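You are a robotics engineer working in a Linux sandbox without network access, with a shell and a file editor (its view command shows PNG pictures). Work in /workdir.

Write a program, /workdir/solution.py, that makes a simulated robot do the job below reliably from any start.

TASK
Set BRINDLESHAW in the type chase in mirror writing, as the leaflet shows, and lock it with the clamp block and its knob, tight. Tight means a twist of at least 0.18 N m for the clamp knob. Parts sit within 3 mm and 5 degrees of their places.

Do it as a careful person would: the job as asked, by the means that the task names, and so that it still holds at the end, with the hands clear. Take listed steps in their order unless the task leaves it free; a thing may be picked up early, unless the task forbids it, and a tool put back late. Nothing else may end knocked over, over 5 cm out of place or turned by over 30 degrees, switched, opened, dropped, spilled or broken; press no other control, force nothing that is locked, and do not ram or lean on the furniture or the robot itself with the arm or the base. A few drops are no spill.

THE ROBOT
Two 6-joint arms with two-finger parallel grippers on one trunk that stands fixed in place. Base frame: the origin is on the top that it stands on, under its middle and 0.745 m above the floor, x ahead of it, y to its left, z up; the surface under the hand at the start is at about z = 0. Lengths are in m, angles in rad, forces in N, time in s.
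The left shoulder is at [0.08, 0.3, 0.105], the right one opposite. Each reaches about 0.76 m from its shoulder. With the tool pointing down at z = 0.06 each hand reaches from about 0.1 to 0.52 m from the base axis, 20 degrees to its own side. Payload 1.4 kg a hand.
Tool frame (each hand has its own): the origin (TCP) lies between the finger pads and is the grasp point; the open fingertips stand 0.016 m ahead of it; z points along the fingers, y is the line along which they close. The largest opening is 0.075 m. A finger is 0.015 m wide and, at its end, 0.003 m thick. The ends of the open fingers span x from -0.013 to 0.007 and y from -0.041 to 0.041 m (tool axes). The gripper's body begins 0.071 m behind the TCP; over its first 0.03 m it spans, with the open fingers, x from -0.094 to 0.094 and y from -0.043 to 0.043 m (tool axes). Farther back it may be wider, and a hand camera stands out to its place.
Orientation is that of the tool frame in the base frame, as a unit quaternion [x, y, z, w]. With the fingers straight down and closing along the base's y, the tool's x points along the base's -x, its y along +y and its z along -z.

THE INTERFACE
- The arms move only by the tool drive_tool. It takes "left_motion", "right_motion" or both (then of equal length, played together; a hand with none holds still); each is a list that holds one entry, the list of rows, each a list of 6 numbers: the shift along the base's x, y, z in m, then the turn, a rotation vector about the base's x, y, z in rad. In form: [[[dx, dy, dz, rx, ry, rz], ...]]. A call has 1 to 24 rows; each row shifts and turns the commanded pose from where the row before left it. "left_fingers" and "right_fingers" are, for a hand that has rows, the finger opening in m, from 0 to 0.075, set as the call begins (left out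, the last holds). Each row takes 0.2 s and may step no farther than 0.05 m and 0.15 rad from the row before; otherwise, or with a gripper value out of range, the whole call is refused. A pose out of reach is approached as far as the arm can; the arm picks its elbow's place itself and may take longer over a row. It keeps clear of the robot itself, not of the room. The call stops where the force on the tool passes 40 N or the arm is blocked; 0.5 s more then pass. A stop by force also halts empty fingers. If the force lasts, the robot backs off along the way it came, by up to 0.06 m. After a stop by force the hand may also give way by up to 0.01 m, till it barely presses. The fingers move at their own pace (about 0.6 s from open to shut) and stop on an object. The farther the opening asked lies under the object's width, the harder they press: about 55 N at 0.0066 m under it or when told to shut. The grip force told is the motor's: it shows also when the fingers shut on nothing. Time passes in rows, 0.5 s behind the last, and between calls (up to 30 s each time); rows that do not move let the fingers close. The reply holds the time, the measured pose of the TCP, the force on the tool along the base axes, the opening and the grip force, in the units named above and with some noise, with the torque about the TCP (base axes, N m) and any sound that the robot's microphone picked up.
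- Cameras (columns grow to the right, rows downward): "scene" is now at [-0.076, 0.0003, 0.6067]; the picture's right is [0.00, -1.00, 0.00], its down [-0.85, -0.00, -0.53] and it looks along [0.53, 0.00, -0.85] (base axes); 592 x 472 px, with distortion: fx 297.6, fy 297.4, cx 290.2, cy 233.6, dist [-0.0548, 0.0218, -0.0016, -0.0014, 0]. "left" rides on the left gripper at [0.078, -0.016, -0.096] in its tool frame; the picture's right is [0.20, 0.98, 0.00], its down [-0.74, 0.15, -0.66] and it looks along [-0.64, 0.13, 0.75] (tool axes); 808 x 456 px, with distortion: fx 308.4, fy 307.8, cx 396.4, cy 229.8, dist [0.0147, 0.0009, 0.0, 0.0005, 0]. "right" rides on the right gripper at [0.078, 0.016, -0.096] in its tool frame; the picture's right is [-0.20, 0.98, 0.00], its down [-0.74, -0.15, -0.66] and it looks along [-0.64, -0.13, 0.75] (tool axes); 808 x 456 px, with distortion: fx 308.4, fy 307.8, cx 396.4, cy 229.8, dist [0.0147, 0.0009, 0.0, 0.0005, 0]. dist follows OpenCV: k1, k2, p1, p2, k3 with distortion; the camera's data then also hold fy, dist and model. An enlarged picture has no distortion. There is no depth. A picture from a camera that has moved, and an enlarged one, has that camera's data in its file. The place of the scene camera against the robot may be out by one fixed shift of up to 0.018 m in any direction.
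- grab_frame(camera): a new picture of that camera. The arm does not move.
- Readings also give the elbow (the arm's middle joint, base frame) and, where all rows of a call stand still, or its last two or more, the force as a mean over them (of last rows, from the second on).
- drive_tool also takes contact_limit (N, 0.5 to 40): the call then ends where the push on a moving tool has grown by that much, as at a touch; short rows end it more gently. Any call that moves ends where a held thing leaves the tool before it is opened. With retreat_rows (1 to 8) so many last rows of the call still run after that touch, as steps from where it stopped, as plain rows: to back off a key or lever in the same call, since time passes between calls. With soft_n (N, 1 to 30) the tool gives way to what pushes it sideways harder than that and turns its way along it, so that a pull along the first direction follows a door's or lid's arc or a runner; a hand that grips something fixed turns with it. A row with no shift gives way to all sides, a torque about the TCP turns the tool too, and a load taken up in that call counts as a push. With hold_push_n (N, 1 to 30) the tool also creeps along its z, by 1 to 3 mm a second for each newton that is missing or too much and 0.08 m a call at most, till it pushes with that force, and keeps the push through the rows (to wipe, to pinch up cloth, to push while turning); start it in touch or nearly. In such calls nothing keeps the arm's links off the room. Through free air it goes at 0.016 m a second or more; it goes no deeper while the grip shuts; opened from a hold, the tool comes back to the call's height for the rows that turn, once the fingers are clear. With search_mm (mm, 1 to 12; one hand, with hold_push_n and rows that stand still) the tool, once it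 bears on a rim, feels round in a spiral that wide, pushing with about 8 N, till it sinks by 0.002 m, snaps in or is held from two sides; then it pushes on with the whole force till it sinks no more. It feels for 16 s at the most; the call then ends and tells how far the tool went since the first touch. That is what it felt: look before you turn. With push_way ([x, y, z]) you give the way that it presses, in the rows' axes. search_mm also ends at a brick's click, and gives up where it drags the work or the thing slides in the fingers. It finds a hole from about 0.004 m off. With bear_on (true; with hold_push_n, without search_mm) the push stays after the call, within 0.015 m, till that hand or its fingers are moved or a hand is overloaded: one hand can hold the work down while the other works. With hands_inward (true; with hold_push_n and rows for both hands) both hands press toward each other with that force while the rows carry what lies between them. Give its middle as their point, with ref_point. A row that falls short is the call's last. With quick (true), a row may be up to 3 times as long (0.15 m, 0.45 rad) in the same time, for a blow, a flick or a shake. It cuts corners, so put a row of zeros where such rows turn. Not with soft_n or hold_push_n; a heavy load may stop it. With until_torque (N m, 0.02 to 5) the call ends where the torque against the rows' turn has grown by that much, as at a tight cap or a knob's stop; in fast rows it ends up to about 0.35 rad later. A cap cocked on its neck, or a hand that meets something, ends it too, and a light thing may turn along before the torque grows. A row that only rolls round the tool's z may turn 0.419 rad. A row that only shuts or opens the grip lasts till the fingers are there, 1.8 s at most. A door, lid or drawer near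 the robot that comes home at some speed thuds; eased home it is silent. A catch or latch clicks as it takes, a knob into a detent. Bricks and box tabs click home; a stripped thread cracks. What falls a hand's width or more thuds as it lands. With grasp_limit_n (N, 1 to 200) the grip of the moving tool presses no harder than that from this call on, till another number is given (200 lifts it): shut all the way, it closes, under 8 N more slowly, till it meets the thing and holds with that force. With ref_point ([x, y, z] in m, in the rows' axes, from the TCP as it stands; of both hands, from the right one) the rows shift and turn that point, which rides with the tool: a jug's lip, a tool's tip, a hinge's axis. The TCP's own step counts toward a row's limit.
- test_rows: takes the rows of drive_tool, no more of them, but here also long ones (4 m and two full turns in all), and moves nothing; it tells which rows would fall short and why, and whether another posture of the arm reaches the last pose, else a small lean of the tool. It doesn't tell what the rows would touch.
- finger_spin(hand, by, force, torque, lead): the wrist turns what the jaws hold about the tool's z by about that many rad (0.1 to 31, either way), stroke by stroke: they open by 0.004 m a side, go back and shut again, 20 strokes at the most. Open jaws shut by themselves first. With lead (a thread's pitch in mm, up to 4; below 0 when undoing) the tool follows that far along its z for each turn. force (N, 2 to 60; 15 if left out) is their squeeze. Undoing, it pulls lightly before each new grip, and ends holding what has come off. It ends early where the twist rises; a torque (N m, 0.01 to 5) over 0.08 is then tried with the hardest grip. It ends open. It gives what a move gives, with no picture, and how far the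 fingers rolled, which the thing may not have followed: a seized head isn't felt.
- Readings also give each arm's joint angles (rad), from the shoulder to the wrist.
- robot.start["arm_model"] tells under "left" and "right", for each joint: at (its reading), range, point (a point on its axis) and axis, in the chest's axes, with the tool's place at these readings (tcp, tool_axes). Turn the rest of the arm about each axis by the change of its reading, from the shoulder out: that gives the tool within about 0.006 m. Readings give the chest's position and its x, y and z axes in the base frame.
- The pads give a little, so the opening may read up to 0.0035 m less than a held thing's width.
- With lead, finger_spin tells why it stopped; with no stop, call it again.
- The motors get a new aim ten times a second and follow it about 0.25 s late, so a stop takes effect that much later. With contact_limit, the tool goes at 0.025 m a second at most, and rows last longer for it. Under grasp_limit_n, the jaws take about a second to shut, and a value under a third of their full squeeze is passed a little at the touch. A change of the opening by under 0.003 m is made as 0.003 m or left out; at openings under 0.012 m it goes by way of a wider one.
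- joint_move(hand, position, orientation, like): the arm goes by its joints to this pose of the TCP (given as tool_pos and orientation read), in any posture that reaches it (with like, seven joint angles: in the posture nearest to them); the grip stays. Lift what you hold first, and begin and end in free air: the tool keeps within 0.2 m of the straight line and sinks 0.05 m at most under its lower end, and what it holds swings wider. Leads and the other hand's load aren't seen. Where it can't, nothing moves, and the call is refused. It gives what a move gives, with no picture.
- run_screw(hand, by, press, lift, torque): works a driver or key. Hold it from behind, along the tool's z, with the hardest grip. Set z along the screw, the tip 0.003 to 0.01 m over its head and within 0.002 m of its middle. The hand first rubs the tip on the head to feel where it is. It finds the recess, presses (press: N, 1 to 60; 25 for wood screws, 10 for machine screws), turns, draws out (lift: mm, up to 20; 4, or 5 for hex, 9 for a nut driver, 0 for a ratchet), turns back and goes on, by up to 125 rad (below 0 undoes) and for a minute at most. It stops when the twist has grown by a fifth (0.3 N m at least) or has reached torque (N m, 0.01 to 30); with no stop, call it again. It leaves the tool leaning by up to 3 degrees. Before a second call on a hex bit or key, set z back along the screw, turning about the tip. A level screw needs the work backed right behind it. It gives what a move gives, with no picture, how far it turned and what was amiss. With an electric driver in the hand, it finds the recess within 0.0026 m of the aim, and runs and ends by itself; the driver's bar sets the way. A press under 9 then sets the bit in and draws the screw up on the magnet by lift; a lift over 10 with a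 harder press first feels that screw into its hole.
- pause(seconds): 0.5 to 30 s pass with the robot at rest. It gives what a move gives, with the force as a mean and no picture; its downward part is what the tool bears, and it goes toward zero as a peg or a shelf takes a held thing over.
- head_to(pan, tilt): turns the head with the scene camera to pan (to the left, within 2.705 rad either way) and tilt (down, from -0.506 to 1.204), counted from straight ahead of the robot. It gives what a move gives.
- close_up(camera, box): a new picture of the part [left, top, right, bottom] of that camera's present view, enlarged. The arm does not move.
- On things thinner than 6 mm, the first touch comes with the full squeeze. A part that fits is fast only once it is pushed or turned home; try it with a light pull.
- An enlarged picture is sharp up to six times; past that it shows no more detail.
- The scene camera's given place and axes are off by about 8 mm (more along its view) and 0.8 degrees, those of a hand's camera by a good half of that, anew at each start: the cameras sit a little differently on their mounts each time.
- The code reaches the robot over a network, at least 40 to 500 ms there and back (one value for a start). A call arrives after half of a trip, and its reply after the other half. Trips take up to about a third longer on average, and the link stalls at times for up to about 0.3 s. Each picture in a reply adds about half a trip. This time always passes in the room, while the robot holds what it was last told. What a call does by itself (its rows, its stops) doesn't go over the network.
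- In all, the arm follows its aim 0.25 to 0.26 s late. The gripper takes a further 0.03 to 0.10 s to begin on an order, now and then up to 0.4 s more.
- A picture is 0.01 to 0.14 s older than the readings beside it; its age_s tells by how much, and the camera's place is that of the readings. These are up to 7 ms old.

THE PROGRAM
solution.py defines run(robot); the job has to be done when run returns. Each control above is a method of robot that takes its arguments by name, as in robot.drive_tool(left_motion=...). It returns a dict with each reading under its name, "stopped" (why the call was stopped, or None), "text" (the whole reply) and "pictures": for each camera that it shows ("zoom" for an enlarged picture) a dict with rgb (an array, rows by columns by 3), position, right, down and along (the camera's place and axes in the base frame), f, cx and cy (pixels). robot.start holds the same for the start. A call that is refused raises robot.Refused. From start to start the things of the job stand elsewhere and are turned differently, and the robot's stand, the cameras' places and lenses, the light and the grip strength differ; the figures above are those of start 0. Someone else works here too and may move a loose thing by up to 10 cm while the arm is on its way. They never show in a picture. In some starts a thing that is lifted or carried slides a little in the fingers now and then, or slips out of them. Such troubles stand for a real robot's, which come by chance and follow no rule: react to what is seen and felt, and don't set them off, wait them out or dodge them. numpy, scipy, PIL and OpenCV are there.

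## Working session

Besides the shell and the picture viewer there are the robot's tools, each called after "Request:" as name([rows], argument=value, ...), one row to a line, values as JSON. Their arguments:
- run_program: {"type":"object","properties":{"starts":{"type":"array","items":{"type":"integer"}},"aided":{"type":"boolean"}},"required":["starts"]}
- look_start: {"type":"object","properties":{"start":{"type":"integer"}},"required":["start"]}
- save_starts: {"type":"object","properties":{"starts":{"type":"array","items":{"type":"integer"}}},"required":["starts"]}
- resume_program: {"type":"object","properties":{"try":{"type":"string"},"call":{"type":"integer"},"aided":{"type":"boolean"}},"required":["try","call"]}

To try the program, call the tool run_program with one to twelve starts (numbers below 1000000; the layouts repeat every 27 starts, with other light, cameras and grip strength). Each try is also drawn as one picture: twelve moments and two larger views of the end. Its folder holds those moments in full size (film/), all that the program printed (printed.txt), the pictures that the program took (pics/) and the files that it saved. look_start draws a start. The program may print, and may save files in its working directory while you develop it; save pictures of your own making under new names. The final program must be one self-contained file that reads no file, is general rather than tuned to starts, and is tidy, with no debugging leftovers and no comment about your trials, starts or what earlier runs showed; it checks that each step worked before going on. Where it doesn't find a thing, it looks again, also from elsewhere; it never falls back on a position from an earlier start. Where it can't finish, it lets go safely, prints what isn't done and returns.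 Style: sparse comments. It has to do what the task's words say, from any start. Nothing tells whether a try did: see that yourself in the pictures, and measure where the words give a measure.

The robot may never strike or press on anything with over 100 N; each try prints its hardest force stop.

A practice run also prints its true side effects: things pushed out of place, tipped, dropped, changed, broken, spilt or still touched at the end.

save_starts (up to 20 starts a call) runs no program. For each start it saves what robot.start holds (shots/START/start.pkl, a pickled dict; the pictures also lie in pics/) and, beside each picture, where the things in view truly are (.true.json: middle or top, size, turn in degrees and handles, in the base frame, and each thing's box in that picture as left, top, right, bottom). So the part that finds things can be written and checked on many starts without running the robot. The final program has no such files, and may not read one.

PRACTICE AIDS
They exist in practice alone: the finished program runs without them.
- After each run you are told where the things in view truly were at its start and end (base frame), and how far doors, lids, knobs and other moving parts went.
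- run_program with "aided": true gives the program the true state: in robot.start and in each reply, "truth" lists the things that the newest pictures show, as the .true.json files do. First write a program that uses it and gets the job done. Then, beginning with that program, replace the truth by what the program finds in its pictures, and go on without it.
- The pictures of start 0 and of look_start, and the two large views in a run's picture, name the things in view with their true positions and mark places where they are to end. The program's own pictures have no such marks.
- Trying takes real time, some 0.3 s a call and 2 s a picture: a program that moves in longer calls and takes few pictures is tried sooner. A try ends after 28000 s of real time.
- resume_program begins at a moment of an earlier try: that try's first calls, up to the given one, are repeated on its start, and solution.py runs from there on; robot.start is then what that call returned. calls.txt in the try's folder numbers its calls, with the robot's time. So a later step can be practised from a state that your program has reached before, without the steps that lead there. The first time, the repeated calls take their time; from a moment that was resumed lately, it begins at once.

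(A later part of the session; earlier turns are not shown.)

```bash
cd /workdir; cmp solution.py final_v15.py && echo same; wc -l solution.py; python3 lint.py solution.py; ls; ls runs | tail -30
```

```text
same
2345 solution.py
unused top ['run']
unused methods []
unused attrs set()
undefined c top
undefined w top
undefined pitch top
undefined turn top
undefined y top
undefined a top
undefined b top
unused in card_edges {'eye'}
allroutes_221.pkl
allroutes_231.pkl
allroutes_239.pkl
allroutes_242.pkl
allroutes_245.pkl
an1.pkl
an1.py
an10.py
an100.py
an101.py
an102.py
an103.py
an104.py
an105.py
an11.py
an110.py
an111.py
an112.py
an113.py
an114.py
an115.py
an116.py
an12.py
an120.py
an121.py
an122.py
an123.py
an124.py
an125.py
an126.py
an127.py
an128.py
an13.py
an14.py
an15.py
an16.py
an17.py
an18.py
an19.py
an2.py
an20.py
an21.py
an22.py
an23.py
an24.py
an25.py
an26.py
an27.py
an28.py
an29.py
an3.py
an30.py
an31.py
an32.py
an33.py
an34.py
an35.py
an36.py
an37.py
an38.py
an39.py
an4.py
an40.py
an41.py
an42.py
an43.py
an44.py
an45.py
an46.py
an47.py
an48.py
an49.py
an5.py
an50.py
an51.py
an52.py
an53.py
an54.py
an55.py
an56.py
an57.py
an58.py
an59.py
an6.py
an60.py
an61.py
an62.py
an63.py
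an64.py
an65.py
an66.py
an67.py
an68.py
an69.py
an7.py
an70.py
an71.py
an72.py
an73.py
an74.py
an75.py
an76.py
an77.py
an78.py
an79.py
an8.py
an80.py
an81.py
an82.py
an83.py
an84.py
an85.py
an86.py
an87.py
an88.py
an89.py
an9.py
an90.py
an91.py
an92.py
an93.py
an94.py
an95.py
an96.py
an97.py
an98.py
an99.py
basefits.pkl
blocks.pkl
body.pkl
bound.pkl
build.sh
calib0.py
calib1.py
calib2.py
calib3.py
calib4.py
calib5.py
calib6.py
calib7.py
calib8.py
cap
cap.py
cards.pkl
dev.py
devutil.py
ed.py
fallen.pkl
feas.py
final.py
final_v15.py
guard.pkl
l.txt
lay.py
layouts.pkl
lint.py
m.png
mont.py
o0.txt
o1.txt
o111a.txt
o111b.txt
o112a.txt
o112b.txt
o114.txt
o115a.txt
o115b.txt
o116a.txt
o116b.txt
o123a.txt
o123b.txt
o87a.txt
o87b.txt
obs267.pkl
obsall0.pkl
obsall1.pkl
offline.py
p200.py
p201.py
p202.py
p203.py
p204.py
p205.py
p206.py
p207.py
pics
plot.py
rd0.pkl
rd1.pkl
replay.py
routes0.pkl
routes1.pkl
routes_229.pkl
routes_242.pkl
runs
shots
sol_dev020.py
sol_dev037.py
sol_dev040.py
sol_dev042.py
sol_dev043.py
sol_dev044.py
sol_dev045.py
sol_dev048.py
sol_dev049.py
sol_dev050.py
sol_dev052.py
sol_final_v8.py
sol_v2.py
solution.py
src
src_old
src_v1
src_v10a
src_v10b
src_v11
src_v12
src_v13
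src_v14
src_v15
src_v2
src_v3
src_v4
src_v5
src_v6
src_v7
src_v8
src_v9
start0
t1.py
tr.npy
v
v110.png
w140.pkl
050_start284
050_start285
050_start287
050_start289
050_start297
050_start298
050_start299
050_start300
051_start1000
051_start2003
051_start290
051_start291
051_start292
051_start293
051_start295
051_start4012
051_start5020
051_start7045
052_start1080
052_start1082
052_start1087
052_start1089
052_start1091
052_start1092
052_start1093
052_start1095
052_start1101
052_start1103
052_start1105
052_start1106
```

```bash
cd /workdir; sed -n 1,420p solution.py
```

```text
"""Sets BRINDLESHAW in the type chase and locks it with the clamp block and its knob.

Things are found by colour and then fitted by their edges. One belief holds their poses together with the errors of the
arms and the head, and every move is corrected by what the hand's camera sees.
"""
import math
from collections import Counter, namedtuple
from contextlib import suppress
from copy import copy
from functools import lru_cache
from itertools import islice, permutations, takewhile

import cv2
import numpy as np
from numpy.lib.stride_tricks import sliding_window_view
from scipy.ndimage import gaussian_filter1d, maximum_filter1d
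from scipy.spatial.transform import Rotation

MM = 0.001
SIDE = {"left": 1.0, "right": -1.0}
SHOULDER_R, SHOULDER_Z = 0.02, 0.105
UPPER, FORE, FORE_BEND, WRIST = 0.264, 0.25224, 0.2402, 0.0739
TCP_X, TCP_Z = 0.0441, 0.1663
Q_LOW = np.array([-2.583, -1.535, 0.26, -1.535, 0.035, -2.059])
Q_HIGH = np.array([3.019, 2.059, 3.054, 1.535, 3.106, 2.059])


def rot(v):
    return cv2.Rodrigues(np.asarray(v, float))[0]


def rotvec(m):
    return Rotation.from_matrix(m[:3, :3]).as_rotvec()


def pose(p=(0, 0, 0), r=(0, 0, 0)):
    t = np.eye(4)
    t[:3, :3] = r if np.ndim(r) == 2 else rot(r)
    t[:3, 3] = p
    return t


def inv(t):
    return pose(-t[:3, :3].T @ t[:3, 3], t[:3, :3].T)


def apply(t, p):
    return np.asarray(p, float) @ t[:3, :3].T + t[:3, 3]


def chain(hand, q):
    s = SIDE[hand]
    base = pose((0.06, 0.3 * s, SHOULDER_Z), (0, 0, -s * q[0]))
    upper = base @ pose((SHOULDER_R, 0, 0), (0, q[1], 0))
    fore = upper @ pose((0, 0, UPPER), (0, q[2], 0))
    wrist = fore @ pose((-FORE * math.sin(FORE_BEND), 0, FORE * math.cos(FORE_BEND)), (0, q[3], 0))
    swing = wrist @ pose((0, 0, WRIST), (-s * (q[4] - math.pi / 2), 0, 0))
    roll = swing @ pose(r=(0, 0, -s * q[5]))
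    return base, upper, fore, wrist, swing, roll, roll @ pose((TCP_X, 0, TCP_Z))


def forward(hand, q):
    return chain(hand, q)[-1]


def jacobian(hand, q, point):
    """How fast each joint shifts and turns a point that rides on the tool."""
    s, frames = SIDE[hand], chain(hand, q)[:6]
    local = ((0, 0, -s), (0, 1, 0), (0, 1, 0), (0, 1, 0), (-s, 0, 0), (0, 0, -s))
    axes = np.array([f[:3, :3] @ axis for f, axis in zip(frames, local)])
    return np.cross(axes, point - np.array([f[:3, 3] for f in frames])), axes


def inverse(hand, t):
    """The joints for a tool pose; the arm is stretched out if the pose is beyond its reach."""
    s = SIDE[hand]
    w = apply(t, (-TCP_X, 0, -TCP_Z)) - (0.06, 0.3 * s, SHOULDER_Z)
    heading = math.atan2(w[1], w[0])
    m = rot((0, 0, -heading)) @ t[:3, :3]
    pitch = math.atan2(m[0, 2], m[2, 2]) % (2 * math.pi)
    swing = -math.asin(np.clip(m[1, 2], -1, 1))
    roll = math.atan2(m[1, 0], m[1, 1])
    r = math.hypot(w[0], w[1]) - SHOULDER_R - WRIST * math.sin(pitch)
    z = w[2] - WRIST * math.cos(pitch)
    c = np.clip((r * r + z * z - UPPER ** 2 - FORE ** 2) / (2 * UPPER * FORE), -1, 1)
    bend = math.acos(c)
    lift = math.atan2(r, z) - math.atan2(FORE * math.sin(bend), UPPER + FORE * c)
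    elbow = bend + FORE_BEND
    return np.array([-s * heading, lift, elbow, pitch - lift - elbow, math.pi / 2 - s * swing, -s * roll])


class View:
    """A picture, seen from where its camera is believed to be."""

    def __init__(self, pic, camera):
        self.camera = camera
        self.rgb = np.asarray(pic["rgb"], np.float32)
        self.root = np.sqrt(self.rgb + 8)
        self.h, self.w = self.rgb.shape[:2]
        self.f = np.array([pic["f"], pic.get("fy", pic["f"])])
        self.c = np.array([pic["cx"], pic["cy"]])
        self.dist = np.array(pic.get("dist", np.zeros(5)), float)
        self.hidden = np.zeros((self.h, self.w), np.float32)

    @property
    def eye(self):
        return self.camera.eye

    def pixels(self, p):
        z = np.maximum(p[..., 2], 1e-3)
        x, y = p[..., 0] / z, p[..., 1] / z
        k1, k2, p1, p2 = self.dist[:4]
        r = np.minimum(x * x + y * y, 4.0)
        g = 1 + k1 * r + k2 * r * r
        return np.stack([x * g + 2 * p1 * x * y + p2 * (r + 2 * x * x),
                         y * g + p1 * (r + 2 * y * y) + 2 * p2 * x * y], -1) * self.f + self.c

    def project(self, p):
        return self.pixels(apply(inv(self.eye), p))

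    def on_level(self, uv, z):
        k = np.array([[self.f[0], 0, self.c[0]], [0, self.f[1], self.c[1]], [0, 0, 1]])
        xy = cv2.undistortPoints(np.asarray(uv, float).reshape(-1, 1, 2), k, self.dist).reshape(-1, 2)
        eye = self.eye
        d = np.column_stack([xy, np.ones(len(xy))]) @ eye[:3, :3].T
        return eye[:3, 3] + d * ((z - eye[2, 3]) / np.minimum(d[:, 2], -1e-3))[:, None]

    def inside(self, uv, margin=0.0):
        u, v = uv[..., 0], uv[..., 1]
        return (u > margin) & (u < self.w - 1 - margin) & (v > margin) & (v < self.h - 1 - margin)

    def sample(self, uv, image):
        uv = np.clip(uv, -1e4, 1e4).astype(np.float32)
        return cv2.remap(image, uv[..., 0], uv[..., 1], cv2.INTER_LINEAR)

    def colours(self, points, blur=0.0):
        """The colours at a grid of points in the room, and which of them are in view."""
        uv = self.project(points)
        rgb = cv2.GaussianBlur(self.rgb, (0, 0), blur) if blur > 0.5 else self.rgb
        return self.sample(uv, rgb), self.inside(uv, 1) & (self.sample(uv, self.hidden) < 0.5)

    def hide(self, solids):
        uv = np.stack(np.meshgrid(np.arange(2, self.w, 5), np.arange(2, self.h, 5)), -1)
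        hit = shadowed(self.on_level(uv, 0.02), self.eye[:3, 3], solids).reshape(uv.shape[:2])
        self.hidden = np.maximum(self.hidden, cv2.resize(hit.astype(np.float32), (self.w, self.h)))


# Edge samples are rows of (point, tangent, colour change to the tangent's left; zeros for any change).
def edge(a, b, step, change=(0, 0, 0), trim=0.0008):
    a, b = np.asarray(a, float), np.asarray(b, float)
    length = np.linalg.norm(b - a)
    n = max(int((length - 2 * trim) / step), 0) + 1
    way = (b - a) / length
    s = (np.arange(n) + 0.5) / n * (length - 2 * trim) + trim
    return np.column_stack([a + s[:, None] * way, np.tile(np.r_[way, change], (n, 1))])


def shadowed(points, eye, boxes):
    hit = np.zeros(len(points), bool)
    for frame, low, high in boxes:
        back = inv(frame)
        p = apply(back, points)
        d = apply(back, eye) - p
        d[np.abs(d) < 1e-9] = 1e-9
        a, b = (np.asarray(low) - p) / d, (np.asarray(high) - p) / d
        near, far = np.minimum(a, b).max(1), np.maximum(a, b).min(1)
        hit |= (near < far) & (far > 0) & (far < 1)
    return hit


def shifted(t, d, pivot):
    """The pose t after a small shift and turn d, in its own axes and about pivot."""
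    m = rot(d[3:])
    return t @ pose(d[:3] + pivot - m @ pivot, m)


def difference(a, b, pivot):
    d = inv(a) @ b
    return np.r_[apply(d, pivot) - pivot, rotvec(d)]


class Scan:
    """Edge strength across each model edge, and how the edges move with the pose."""
    STEP, GRAIN = 0.5, 0.06

    def __init__(self, view, model, t, pivot, cov, widest):
        seen = inv(view.eye) @ t
        e = model(inv(seen)[:3, 3])
        p = apply(seen, e[:, :3])
        uv = view.pixels(p)
        keep = view.inside(uv, 4) & (p[:, 2] > 0.03)
        if keep.any():
            keep &= view.sample(uv[None], view.hidden)[0] < 0.5
        e, p, uv = e[keep], p[keep], uv[keep]
        self.count, self.crosswise = len(e), np.abs(e[:, 3]) < 0.9
        if not self.count:
            return
        grad = np.stack([view.pixels(p + 1e-5 * seen[:3, k]) - uv for k in range(3)], -1) / 1e-5
        along = np.einsum("nik,nk->ni", grad, e[:, 3:6])
        along /= np.linalg.norm(along, axis=1, keepdims=True) + 1e-9
        self.normal = np.column_stack([along[:, 1], -along[:, 0]])
        g = np.einsum("ni,nik->nk", self.normal, grad)
        self.jac = np.column_stack([g, np.cross(e[:, :3] - pivot, g)])
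        self.scale = np.median(np.linalg.norm(g, axis=1))
        spread = np.sqrt(np.einsum("ni,ij,nj->n", self.jac, cov, self.jac))
        self.half = int(np.clip(3 * np.percentile(spread, 97), 3, widest) / self.STEP) + 4
        s = np.arange(-self.half, self.half + 1) * self.STEP
        line = uv[:, None] + self.normal[:, None] * s[:, None]
        colour = sum(view.sample(line + along[:, None] * k, view.root) for k in (-1.5, 0, 1.5)) / 3
        change = gaussian_filter1d(colour, 1.6, axis=1, order=1, mode="nearest") / self.STEP
        signed = np.maximum(np.einsum("nsc,nc->ns", change, e[:, 6:9]), 0)
        strength = np.where(e[:, 6:9].any(1)[:, None], signed, np.linalg.norm(change, axis=2) / 1.7)
        shown = view.inside(line, 2) & (view.sample(line, view.hidden) < 0.5)
        a, b, c = strength[:, :-2], strength[:, 1:-1], strength[:, 2:]
        self.peak = np.where((b > a) & (b >= c) & shown[:, 1:-1], b * b / (b * b + self.GRAIN ** 2), 0)
        self.peak[self.peak < 0.25] = 0
        self.offset = s[1:-1] + self.STEP * 0.5 * (a - c) / np.minimum(a - 2 * b + c, -1e-6)
        self.peak *= np.sqrt(b / (maximum_filter1d(b, 11, axis=1) + 1e-6))

    def field(self, blur):
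        s = (np.arange(self.peak.shape[1]) - self.half + 1) * self.STEP
        out = np.zeros_like(self.peak)
        rows = np.arange(self.count)
        for j in np.argsort(-self.peak, axis=1)[:, :8].T:
            bump = np.exp(-0.5 * ((s - self.offset[rows, j][:, None]) / blur) ** 2)
            out = np.maximum(out, self.peak[rows, j][:, None] * bump)
        return out

    def score(self, field, d):
        j = np.rint(d @ self.jac.T / self.STEP).astype(int) + self.half - 1
        return field[np.arange(self.count), np.clip(j, 0, field.shape[1] - 1)].sum(1)

    def match(self, d, blur):
        miss = self.offset - (self.jac @ d)[:, None]
        w = self.peak * np.exp(-0.5 * np.minimum((miss / blur) ** 2, 60))
        j = w.argmax(1)
        rows = np.arange(self.count)
        return miss[rows, j], w[rows, j]


# Support is the share of the edges that were found; ends is that share of those which cross the model's x.
Fit = namedtuple("Fit", "pose info pull support ends count")


def track(views, model, t, cov, pivot=(0, 0, 0), widest=30, rounds=3):
    """Fits a model's edges to pictures, from the pose t with covariance cov."""
    pivot = np.asarray(pivot, float)
    rng = np.random.default_rng(0)
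    first, prior, open_cov = t, np.linalg.inv(cov), cov
    for turn in range(rounds):
        scans = [s for s in (Scan(v, model, t, pivot, open_cov, widest) for v in views) if s.count]
        count = sum(s.count for s in scans)
        if count < 8:
            return Fit(first, np.zeros((6, 6)), np.zeros(6), 0.0, 0.0, count)
        gone = difference(first, t, pivot)
        worth = min(1.0, 40 / count)
        best, cloud = np.zeros(6), open_cov
        for _ in range(7):
            spread = np.median(np.concatenate([np.einsum("ni,ij,nj->n", s.jac, cloud, s.jac) for s in scans])) ** 0.5
            if spread < 0.7:
                break
            d = best + rng.standard_normal((700, 6)) @ np.linalg.cholesky(cloud).T
            d[0] = best
            value = worth * sum(s.score(s.field(max(0.9, 0.35 * spread)), d) for s in scans)
            value -= 0.15 * np.einsum("ni,ij,nj->n", d + gone, prior, d + gone)
            top = d[np.argsort(-value)[:30]]
            best = top[:4].mean(0)
            cloud = 0.85 * (top - best).T @ (top - best) / len(top) + 0.1 * cloud
        if turn < rounds - 1:
            fields = [s.field(1.0) for s in scans]
            steps = np.linspace(-3, 3, 121)[:, None]
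            for way in np.diag(np.sqrt(np.diag(open_cov))):
                d = best + steps * way
                value = worth * sum(s.score(f, d) for s, f in zip(scans, fields))
                best = d[np.argmax(value - 0.15 * np.einsum("ni,ij,nj->n", d + gone, prior, d + gone))]
        for blur in (2.0, 1.5, 1.2, 1.0, 0.8, 0.8):
            info, pull = np.zeros((6, 6)), np.zeros(6)
            for s in scans:
                miss, w = s.match(best, blur)
                info += (s.jac.T * w) @ s.jac * worth / 0.25
                pull += s.jac.T @ (w * miss) * worth / 0.25
            best = best + np.linalg.solve(info + prior, pull - prior @ (best + gone))
        t = shifted(t, best, pivot)
        open_cov = np.linalg.inv(info / 300 + prior) + 0.15 * np.diag(np.diag(cov)) * (turn == 0)
    found = np.concatenate([s.match(best, math.hypot(0.8, 0.15 * MM * s.scale))[1] for s in scans])
    ends = found[np.concatenate([s.crosswise for s in scans])]
    return Fit(t, info, prior @ difference(first, t, pivot), found.mean(), ends.sum() / max(len(ends), 8), count)


# Part frames: origin under the middle, x along the line of type (away from the stud), z up.
DEPTH, SHOULDER, FACE = 21.0 * MM, 21.2 * MM, 23.6 * MM
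WIDTH = {c: w * MM for c, w in dict(B=13.7, R=14.4, I=9.6, N=15.8, D=15.3, L=12.7, E=13.2, S=14.2, H=15.0,
                                    A=17.5, W=21.0, T=15.0, C=16.2).items()}
GLYPHS = {
    "B": "0,83 -18,78 -34,67 -43,52 -45,30 -42,21 -33,6 -47,-8 -53,-26 -53,-39 -44,-62 -31,-75 -16,-81 -4,-83 53,-83"
         " 53,83|-22,-18 -10,-10 27,-9 27,-57 -8,-57 -19,-51 -27,-36|-16,48 -4,57 27,57 27,17 -4,17 -15,25 -19,38",
    "R": "57,83 -6,83 -24,75 -39,62 -49,40 -49,26 -46,14 -34,-4 -16,-16 -57,-83 -27,-83 11,-19 31,-19 31,-83 57,-83"
         "|-18,47 -5,57 31,57 31,7 0,7 -14,13 -23,30",
    "I": "-33,83 -33,57 -13,57 -13,-57 -33,-57 -33,-83 33,-83 33,-57 13,-57 13,57 33,57 33,83",
    "N": "-63,83 -63,-83 -43,-83 37,30 37,-83 63,-83 63,83 43,83 -37,-30 -37,83",
    "D": "-20,73 -36,61 -47,47 -58,24 -61,0 -58,-24 -47,-47 -36,-61 -20,-73 -2,-81 16,-83 61,-83 61,83 16,83 -2,81"
         "|35,57 35,-57 6,-56 -10,-49 -26,-33 -35,-8 -35,8 -26,33 -10,49 6,56",
    "L": "48,83 22,83 22,-57 -48,-57 -48,-83 48,-83",
    "E": "-51,83 -51,57 25,57 25,16 -36,16 -36,-10 25,-10 25,-57 -51,-57 -51,-83 51,-83 51,83",
    "S": "0,83 -16,81 -32,74 -53,56 -35,37 -18,52 0,57 18,52 28,40 28,30 17,17 -16,11 -33,3 -45,-6 -52,-19 -56,-36"
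         " -52,-51 -42,-66 -31,-75 -16,-81 0,-83 16,-81 32,-74 53,-56 35,-37 18,-52 0,-57 -18,-52 -28,-40 -28,-30"
         " -17,-17 16,-11 33,-3 45,6 52,19 56,36 52,51 42,66 31,75 16,81",
    "H": "-59,83 -59,-83 -33,-83 -33,-13 33,-13 33,-83 59,-83 59,83 33,83 33,13 -33,13 -33,83",
    "A": "-14,83 -72,-83 -45,-83 -30,-41 30,-41 45,-83 72,-83 14,83|0,44 21,-15 -21,-15",
    "W": "90,83 63,83 38,-26 8,76 -8,76 -38,-26 -63,83 -90,83 -51,-83 -28,-83 0,11 28,-83 51,-83",
    "T": "-59,83 -59,57 -13,57 -13,-83 13,-83 13,57 59,57 59,83",
    "C": "-10,83 -36,78 -67,57 -53,36 -25,54 -9,57 9,53 22,44 34,29 40,10 40,-10 34,-29 22,-44 9,-53 -9,-57 -25,-54"
         " -53,-36 -67,-57 -36,-78 -10,-83 17,-78 41,-62 58,-41 66,-14 66,14 58,41 41,62 17,78",
}
CHASE_END, CHASE_SIDE, FLOOR = 124.5 * MM, 34.9 * MM, 12.4 * MM
WALL_TOP, WALL_OUT, WALL_IN, BEVEL, CHANNEL_END = 22.4 * MM, 23.07 * MM, 10.95 * MM, 1.2 * MM, 113.42 * MM
STUD_X, STUD_TOP, STUD_R = -97.5 * MM, 39.75 * MM, 3.0 * MM
BLOCK, HOLE_X, HOLE_R = np.array([60.0, 21.0, 20.7]) * MM, -15.05 * MM, 3.65 * MM
BLOCK_SIDE = tuple((x * MM, z * MM) for x, z in ((-30, 0), (-30, 20.7), (30, 20.7), (30, 8.7), (26, 0)))
KNOB_R, KNOB_ROOT, KNOB_BORE, KNOB_TEETH = 14.5 * MM, 13.45 * MM, 3.43 * MM, 24
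KNOB_NECK, NECK_R, KNOB_H, PITCH = 6.0 * MM, 8.5 * MM, 18.0 * MM, 1.0 * MM
KNOB_PROP = math.atan2(KNOB_NECK, KNOB_R - NECK_R)

ANY, DARKER, WARMER = (0, 0, 0), (-0.33, -0.34, -0.33), (0.8, 0, -0.6)
OFF_BLUE, OFF_RED, OFF_BRASS = (0.3, 0, -1.1), (-0.8, 0.4, 0), (-0.6, -0.2, 0.8)

# A fallen part is named with the number of its lie: on one of four sides, upside down, or still upright.
# A quarter turn about -y takes it from a side to upright, and from upside down to side 1.
LIES = [rot((0, pitch * math.pi / 2, 0)) @ rot((0, 0, turn * math.pi / 2))
        for pitch, turn in ((1, 0), (1, 1), (1, 2), (1, 3), (2, 1), (0, 0))]


def part_of(name):
    return name.rstrip("012345")


def fallen(name):
    return name != part_of(name)


def size_of(name):
    if fallen(name):
        return np.abs(LIES[int(name[-1])]) @ size_of(part_of(name))
    if name in WIDTH:
        return np.array([WIDTH[name], DEPTH, FACE])
    return {"block": BLOCK, "knob": np.array([2 * KNOB_R, 2 * KNOB_R, KNOB_H])}[name]


def lying(name):
    """The part's own frame in the frame of its lie."""
    m = LIES[int(name[-1])]
    return pose((0, 0, size_of(name)[2] / 2) - m[:, 2] * size_of(part_of(name))[2] / 2, m)


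def body_middle(name):
    return apply(lying(name), (0, 0, min(size_of(part_of(name))[2], SHOULDER) / 2))


def clockwise(xy):
    xy = np.asarray(xy, float)
    return xy if (xy[:, 0] * np.roll(xy[:, 1], -1) - xy[:, 1] * np.roll(xy[:, 0], -1)).sum() < 0 else xy[::-1]


def loop(xy, z, step, change, trim=0.0008):
    p = np.column_stack([xy, np.full(len(xy), z)])
    return np.vstack([edge(a, b, step, change, min(trim, 0.3 * np.linalg.norm(b - a)))
                      for a, b in zip(p, np.roll(p, -1, 0))])


def oblong(a, b):
    return np.array([(a, b), (a, -b), (-a, -b), (-a, b)])


def ring(x, radius, n):
    a = -2 * math.pi * np.arange(n) / n
    return np.column_stack([x + radius * np.cos(a), radius * np.sin(a)])


def faces_eye(e, eye):
    return (eye[1] - e[:, 1]) * e[:, 3] - (eye[0] - e[:, 0]) * e[:, 4] > 0


@lru_cache(None)
def prism(profile, depth, step):
    """A convex profile in x and z, drawn out along y: the normals of any two faces that meet, and their edge."""
    corners = np.array([(x, y, z) for x, z in profile for y in (-depth / 2, depth / 2)])
    sides = np.diff(corners[::2], axis=0, append=corners[:1])
    normals = np.vstack([(0, 1, 0), (0, -1, 0), np.cross(sides, (0, 1, 0)) / np.linalg.norm(sides, axis=1)[:, None]])
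    faces = [(n, np.isclose(corners @ n, (corners @ n).max())) for n in normals]
    return [(n, m, edge(*sorted(corners[a & b], key=np.cross(m, n).dot), step))
            for (n, a), (m, b) in permutations(faces, 2) if (a & b).sum() == 2]


def prism_edges(profile, depth, eye, step, outline, crease):
    """The edges in view; outline(normal) and crease(normal, neighbour's) give their colour change, or None."""
    out = [np.zeros((0, 9))]
    for n, m, e in prism(profile, depth, step):
        shown, beside = np.array([n, m]) @ (eye - e[0, :3]) > 0.04 * np.linalg.norm(eye)
        change = shown and (crease(n, m) if beside else outline(n))
        if change:
            out.append(e + np.r_[np.zeros(6), change])
    return np.vstack(out)


def any_crease(n, m):
    return ANY if tuple(n) > tuple(m) else None


def box_edges(size, eye, top, side):
    x, y, z = size
    return prism_edges(((-x / 2, 0), (-x / 2, z), (x / 2, z), (x / 2, 0)), y, eye, 1.8 * MM,
                       lambda n: top if n[2] > 0.5 else side, lambda n, m: top if n[2] > 0.5 else None)


@lru_cache(None)
def glyph(letter):
    parts = [np.array([p.split(",") for p in part.split()], float) * 0.1 * MM for part in GLYPHS[letter].split("|")]
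    return [clockwise(p)[::-1 if k else 1] for k, p in enumerate(parts)]
```

```bash
cd /workdir; grep -n "open(\|import \|truth\|print(\|#" solution.py
```

```text
6:import math
7:from collections import Counter, namedtuple
8:from contextlib import suppress
9:from copy import copy
10:from functools import lru_cache
11:from itertools import islice, permutations, takewhile
13:import cv2
14:import numpy as np
15:from numpy.lib.stride_tricks import sliding_window_view
16:from scipy.ndimage import gaussian_filter1d, maximum_filter1d
17:from scipy.spatial.transform import Rotation
148:# Edge samples are rows of (point, tangent, colour change to the tangent's left; zeros for any change).
241:# Support is the share of the edges that were found; ends is that share of those which cross the model's x.
290:# Part frames: origin under the middle, x along the line of type (away from the stud), z up.
327:# A fallen part is named with the number of its lie: on one of four sides, upside down, or still upright.
328:# A quarter turn about -y takes it from a side to upright, and from upside down to side 1.
441:    # Keep the samples whose outer side is not covered by the raised letter.
458:    # From the side, the nearest walls of the raised letter show as a light strip.
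558:# A finger in the tool frame, y counted outward from its pad.
590:# Solids are boxes (frame, low corner, high corner).
959:    # In about this posture the tool's place is read truly, whatever the offsets are.
1155:# Height, middle, half length and half width of the stud, the channel, the walls and the base.
1158:# Places that are lighter on a part than on the same part turned by half a turn.
1294:            # A fit may slide sideways along the strokes of a letter; the letter, in the channel, cannot.
1350:        # A letter that looks the same after half a turn is taken to face as the others in the trays do.
1368:            # A good fit from close by overrules what was read from afar.
1387:            # The lie that is believed so far is given up only for a clearly better one.
1496:# Turn about the part's z, lean about the closing line, and how little that way of holding is liked.
1501:# The hand leans this far to take a fallen part, and as far the other way to put it down; its weight does the rest.
1560:        # A fallen letter is taken by its top, above the rim of a tray.
1646:        # Near its own body, the robot may refuse the small moves with which the tool is settled.
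1795:# Heading from the shoulder, roll of the hand and distance from the shoulder.
2003:        # The pads may square up a part that they meet askew.
2051:            # The place counts as taken unless all goes well there.
2113:        # A held letter is judged a little off, by an amount that goes with the arm and the way round of the grip.
2247:            # A knob that has come down on the block either stops the hand or slips between the fingers.
2341:            print(f"Not done: {', '.join(PARTS[k:])} ({trouble}).")
2344:        print(f"{WORD} is set and the knob is tight.")
```

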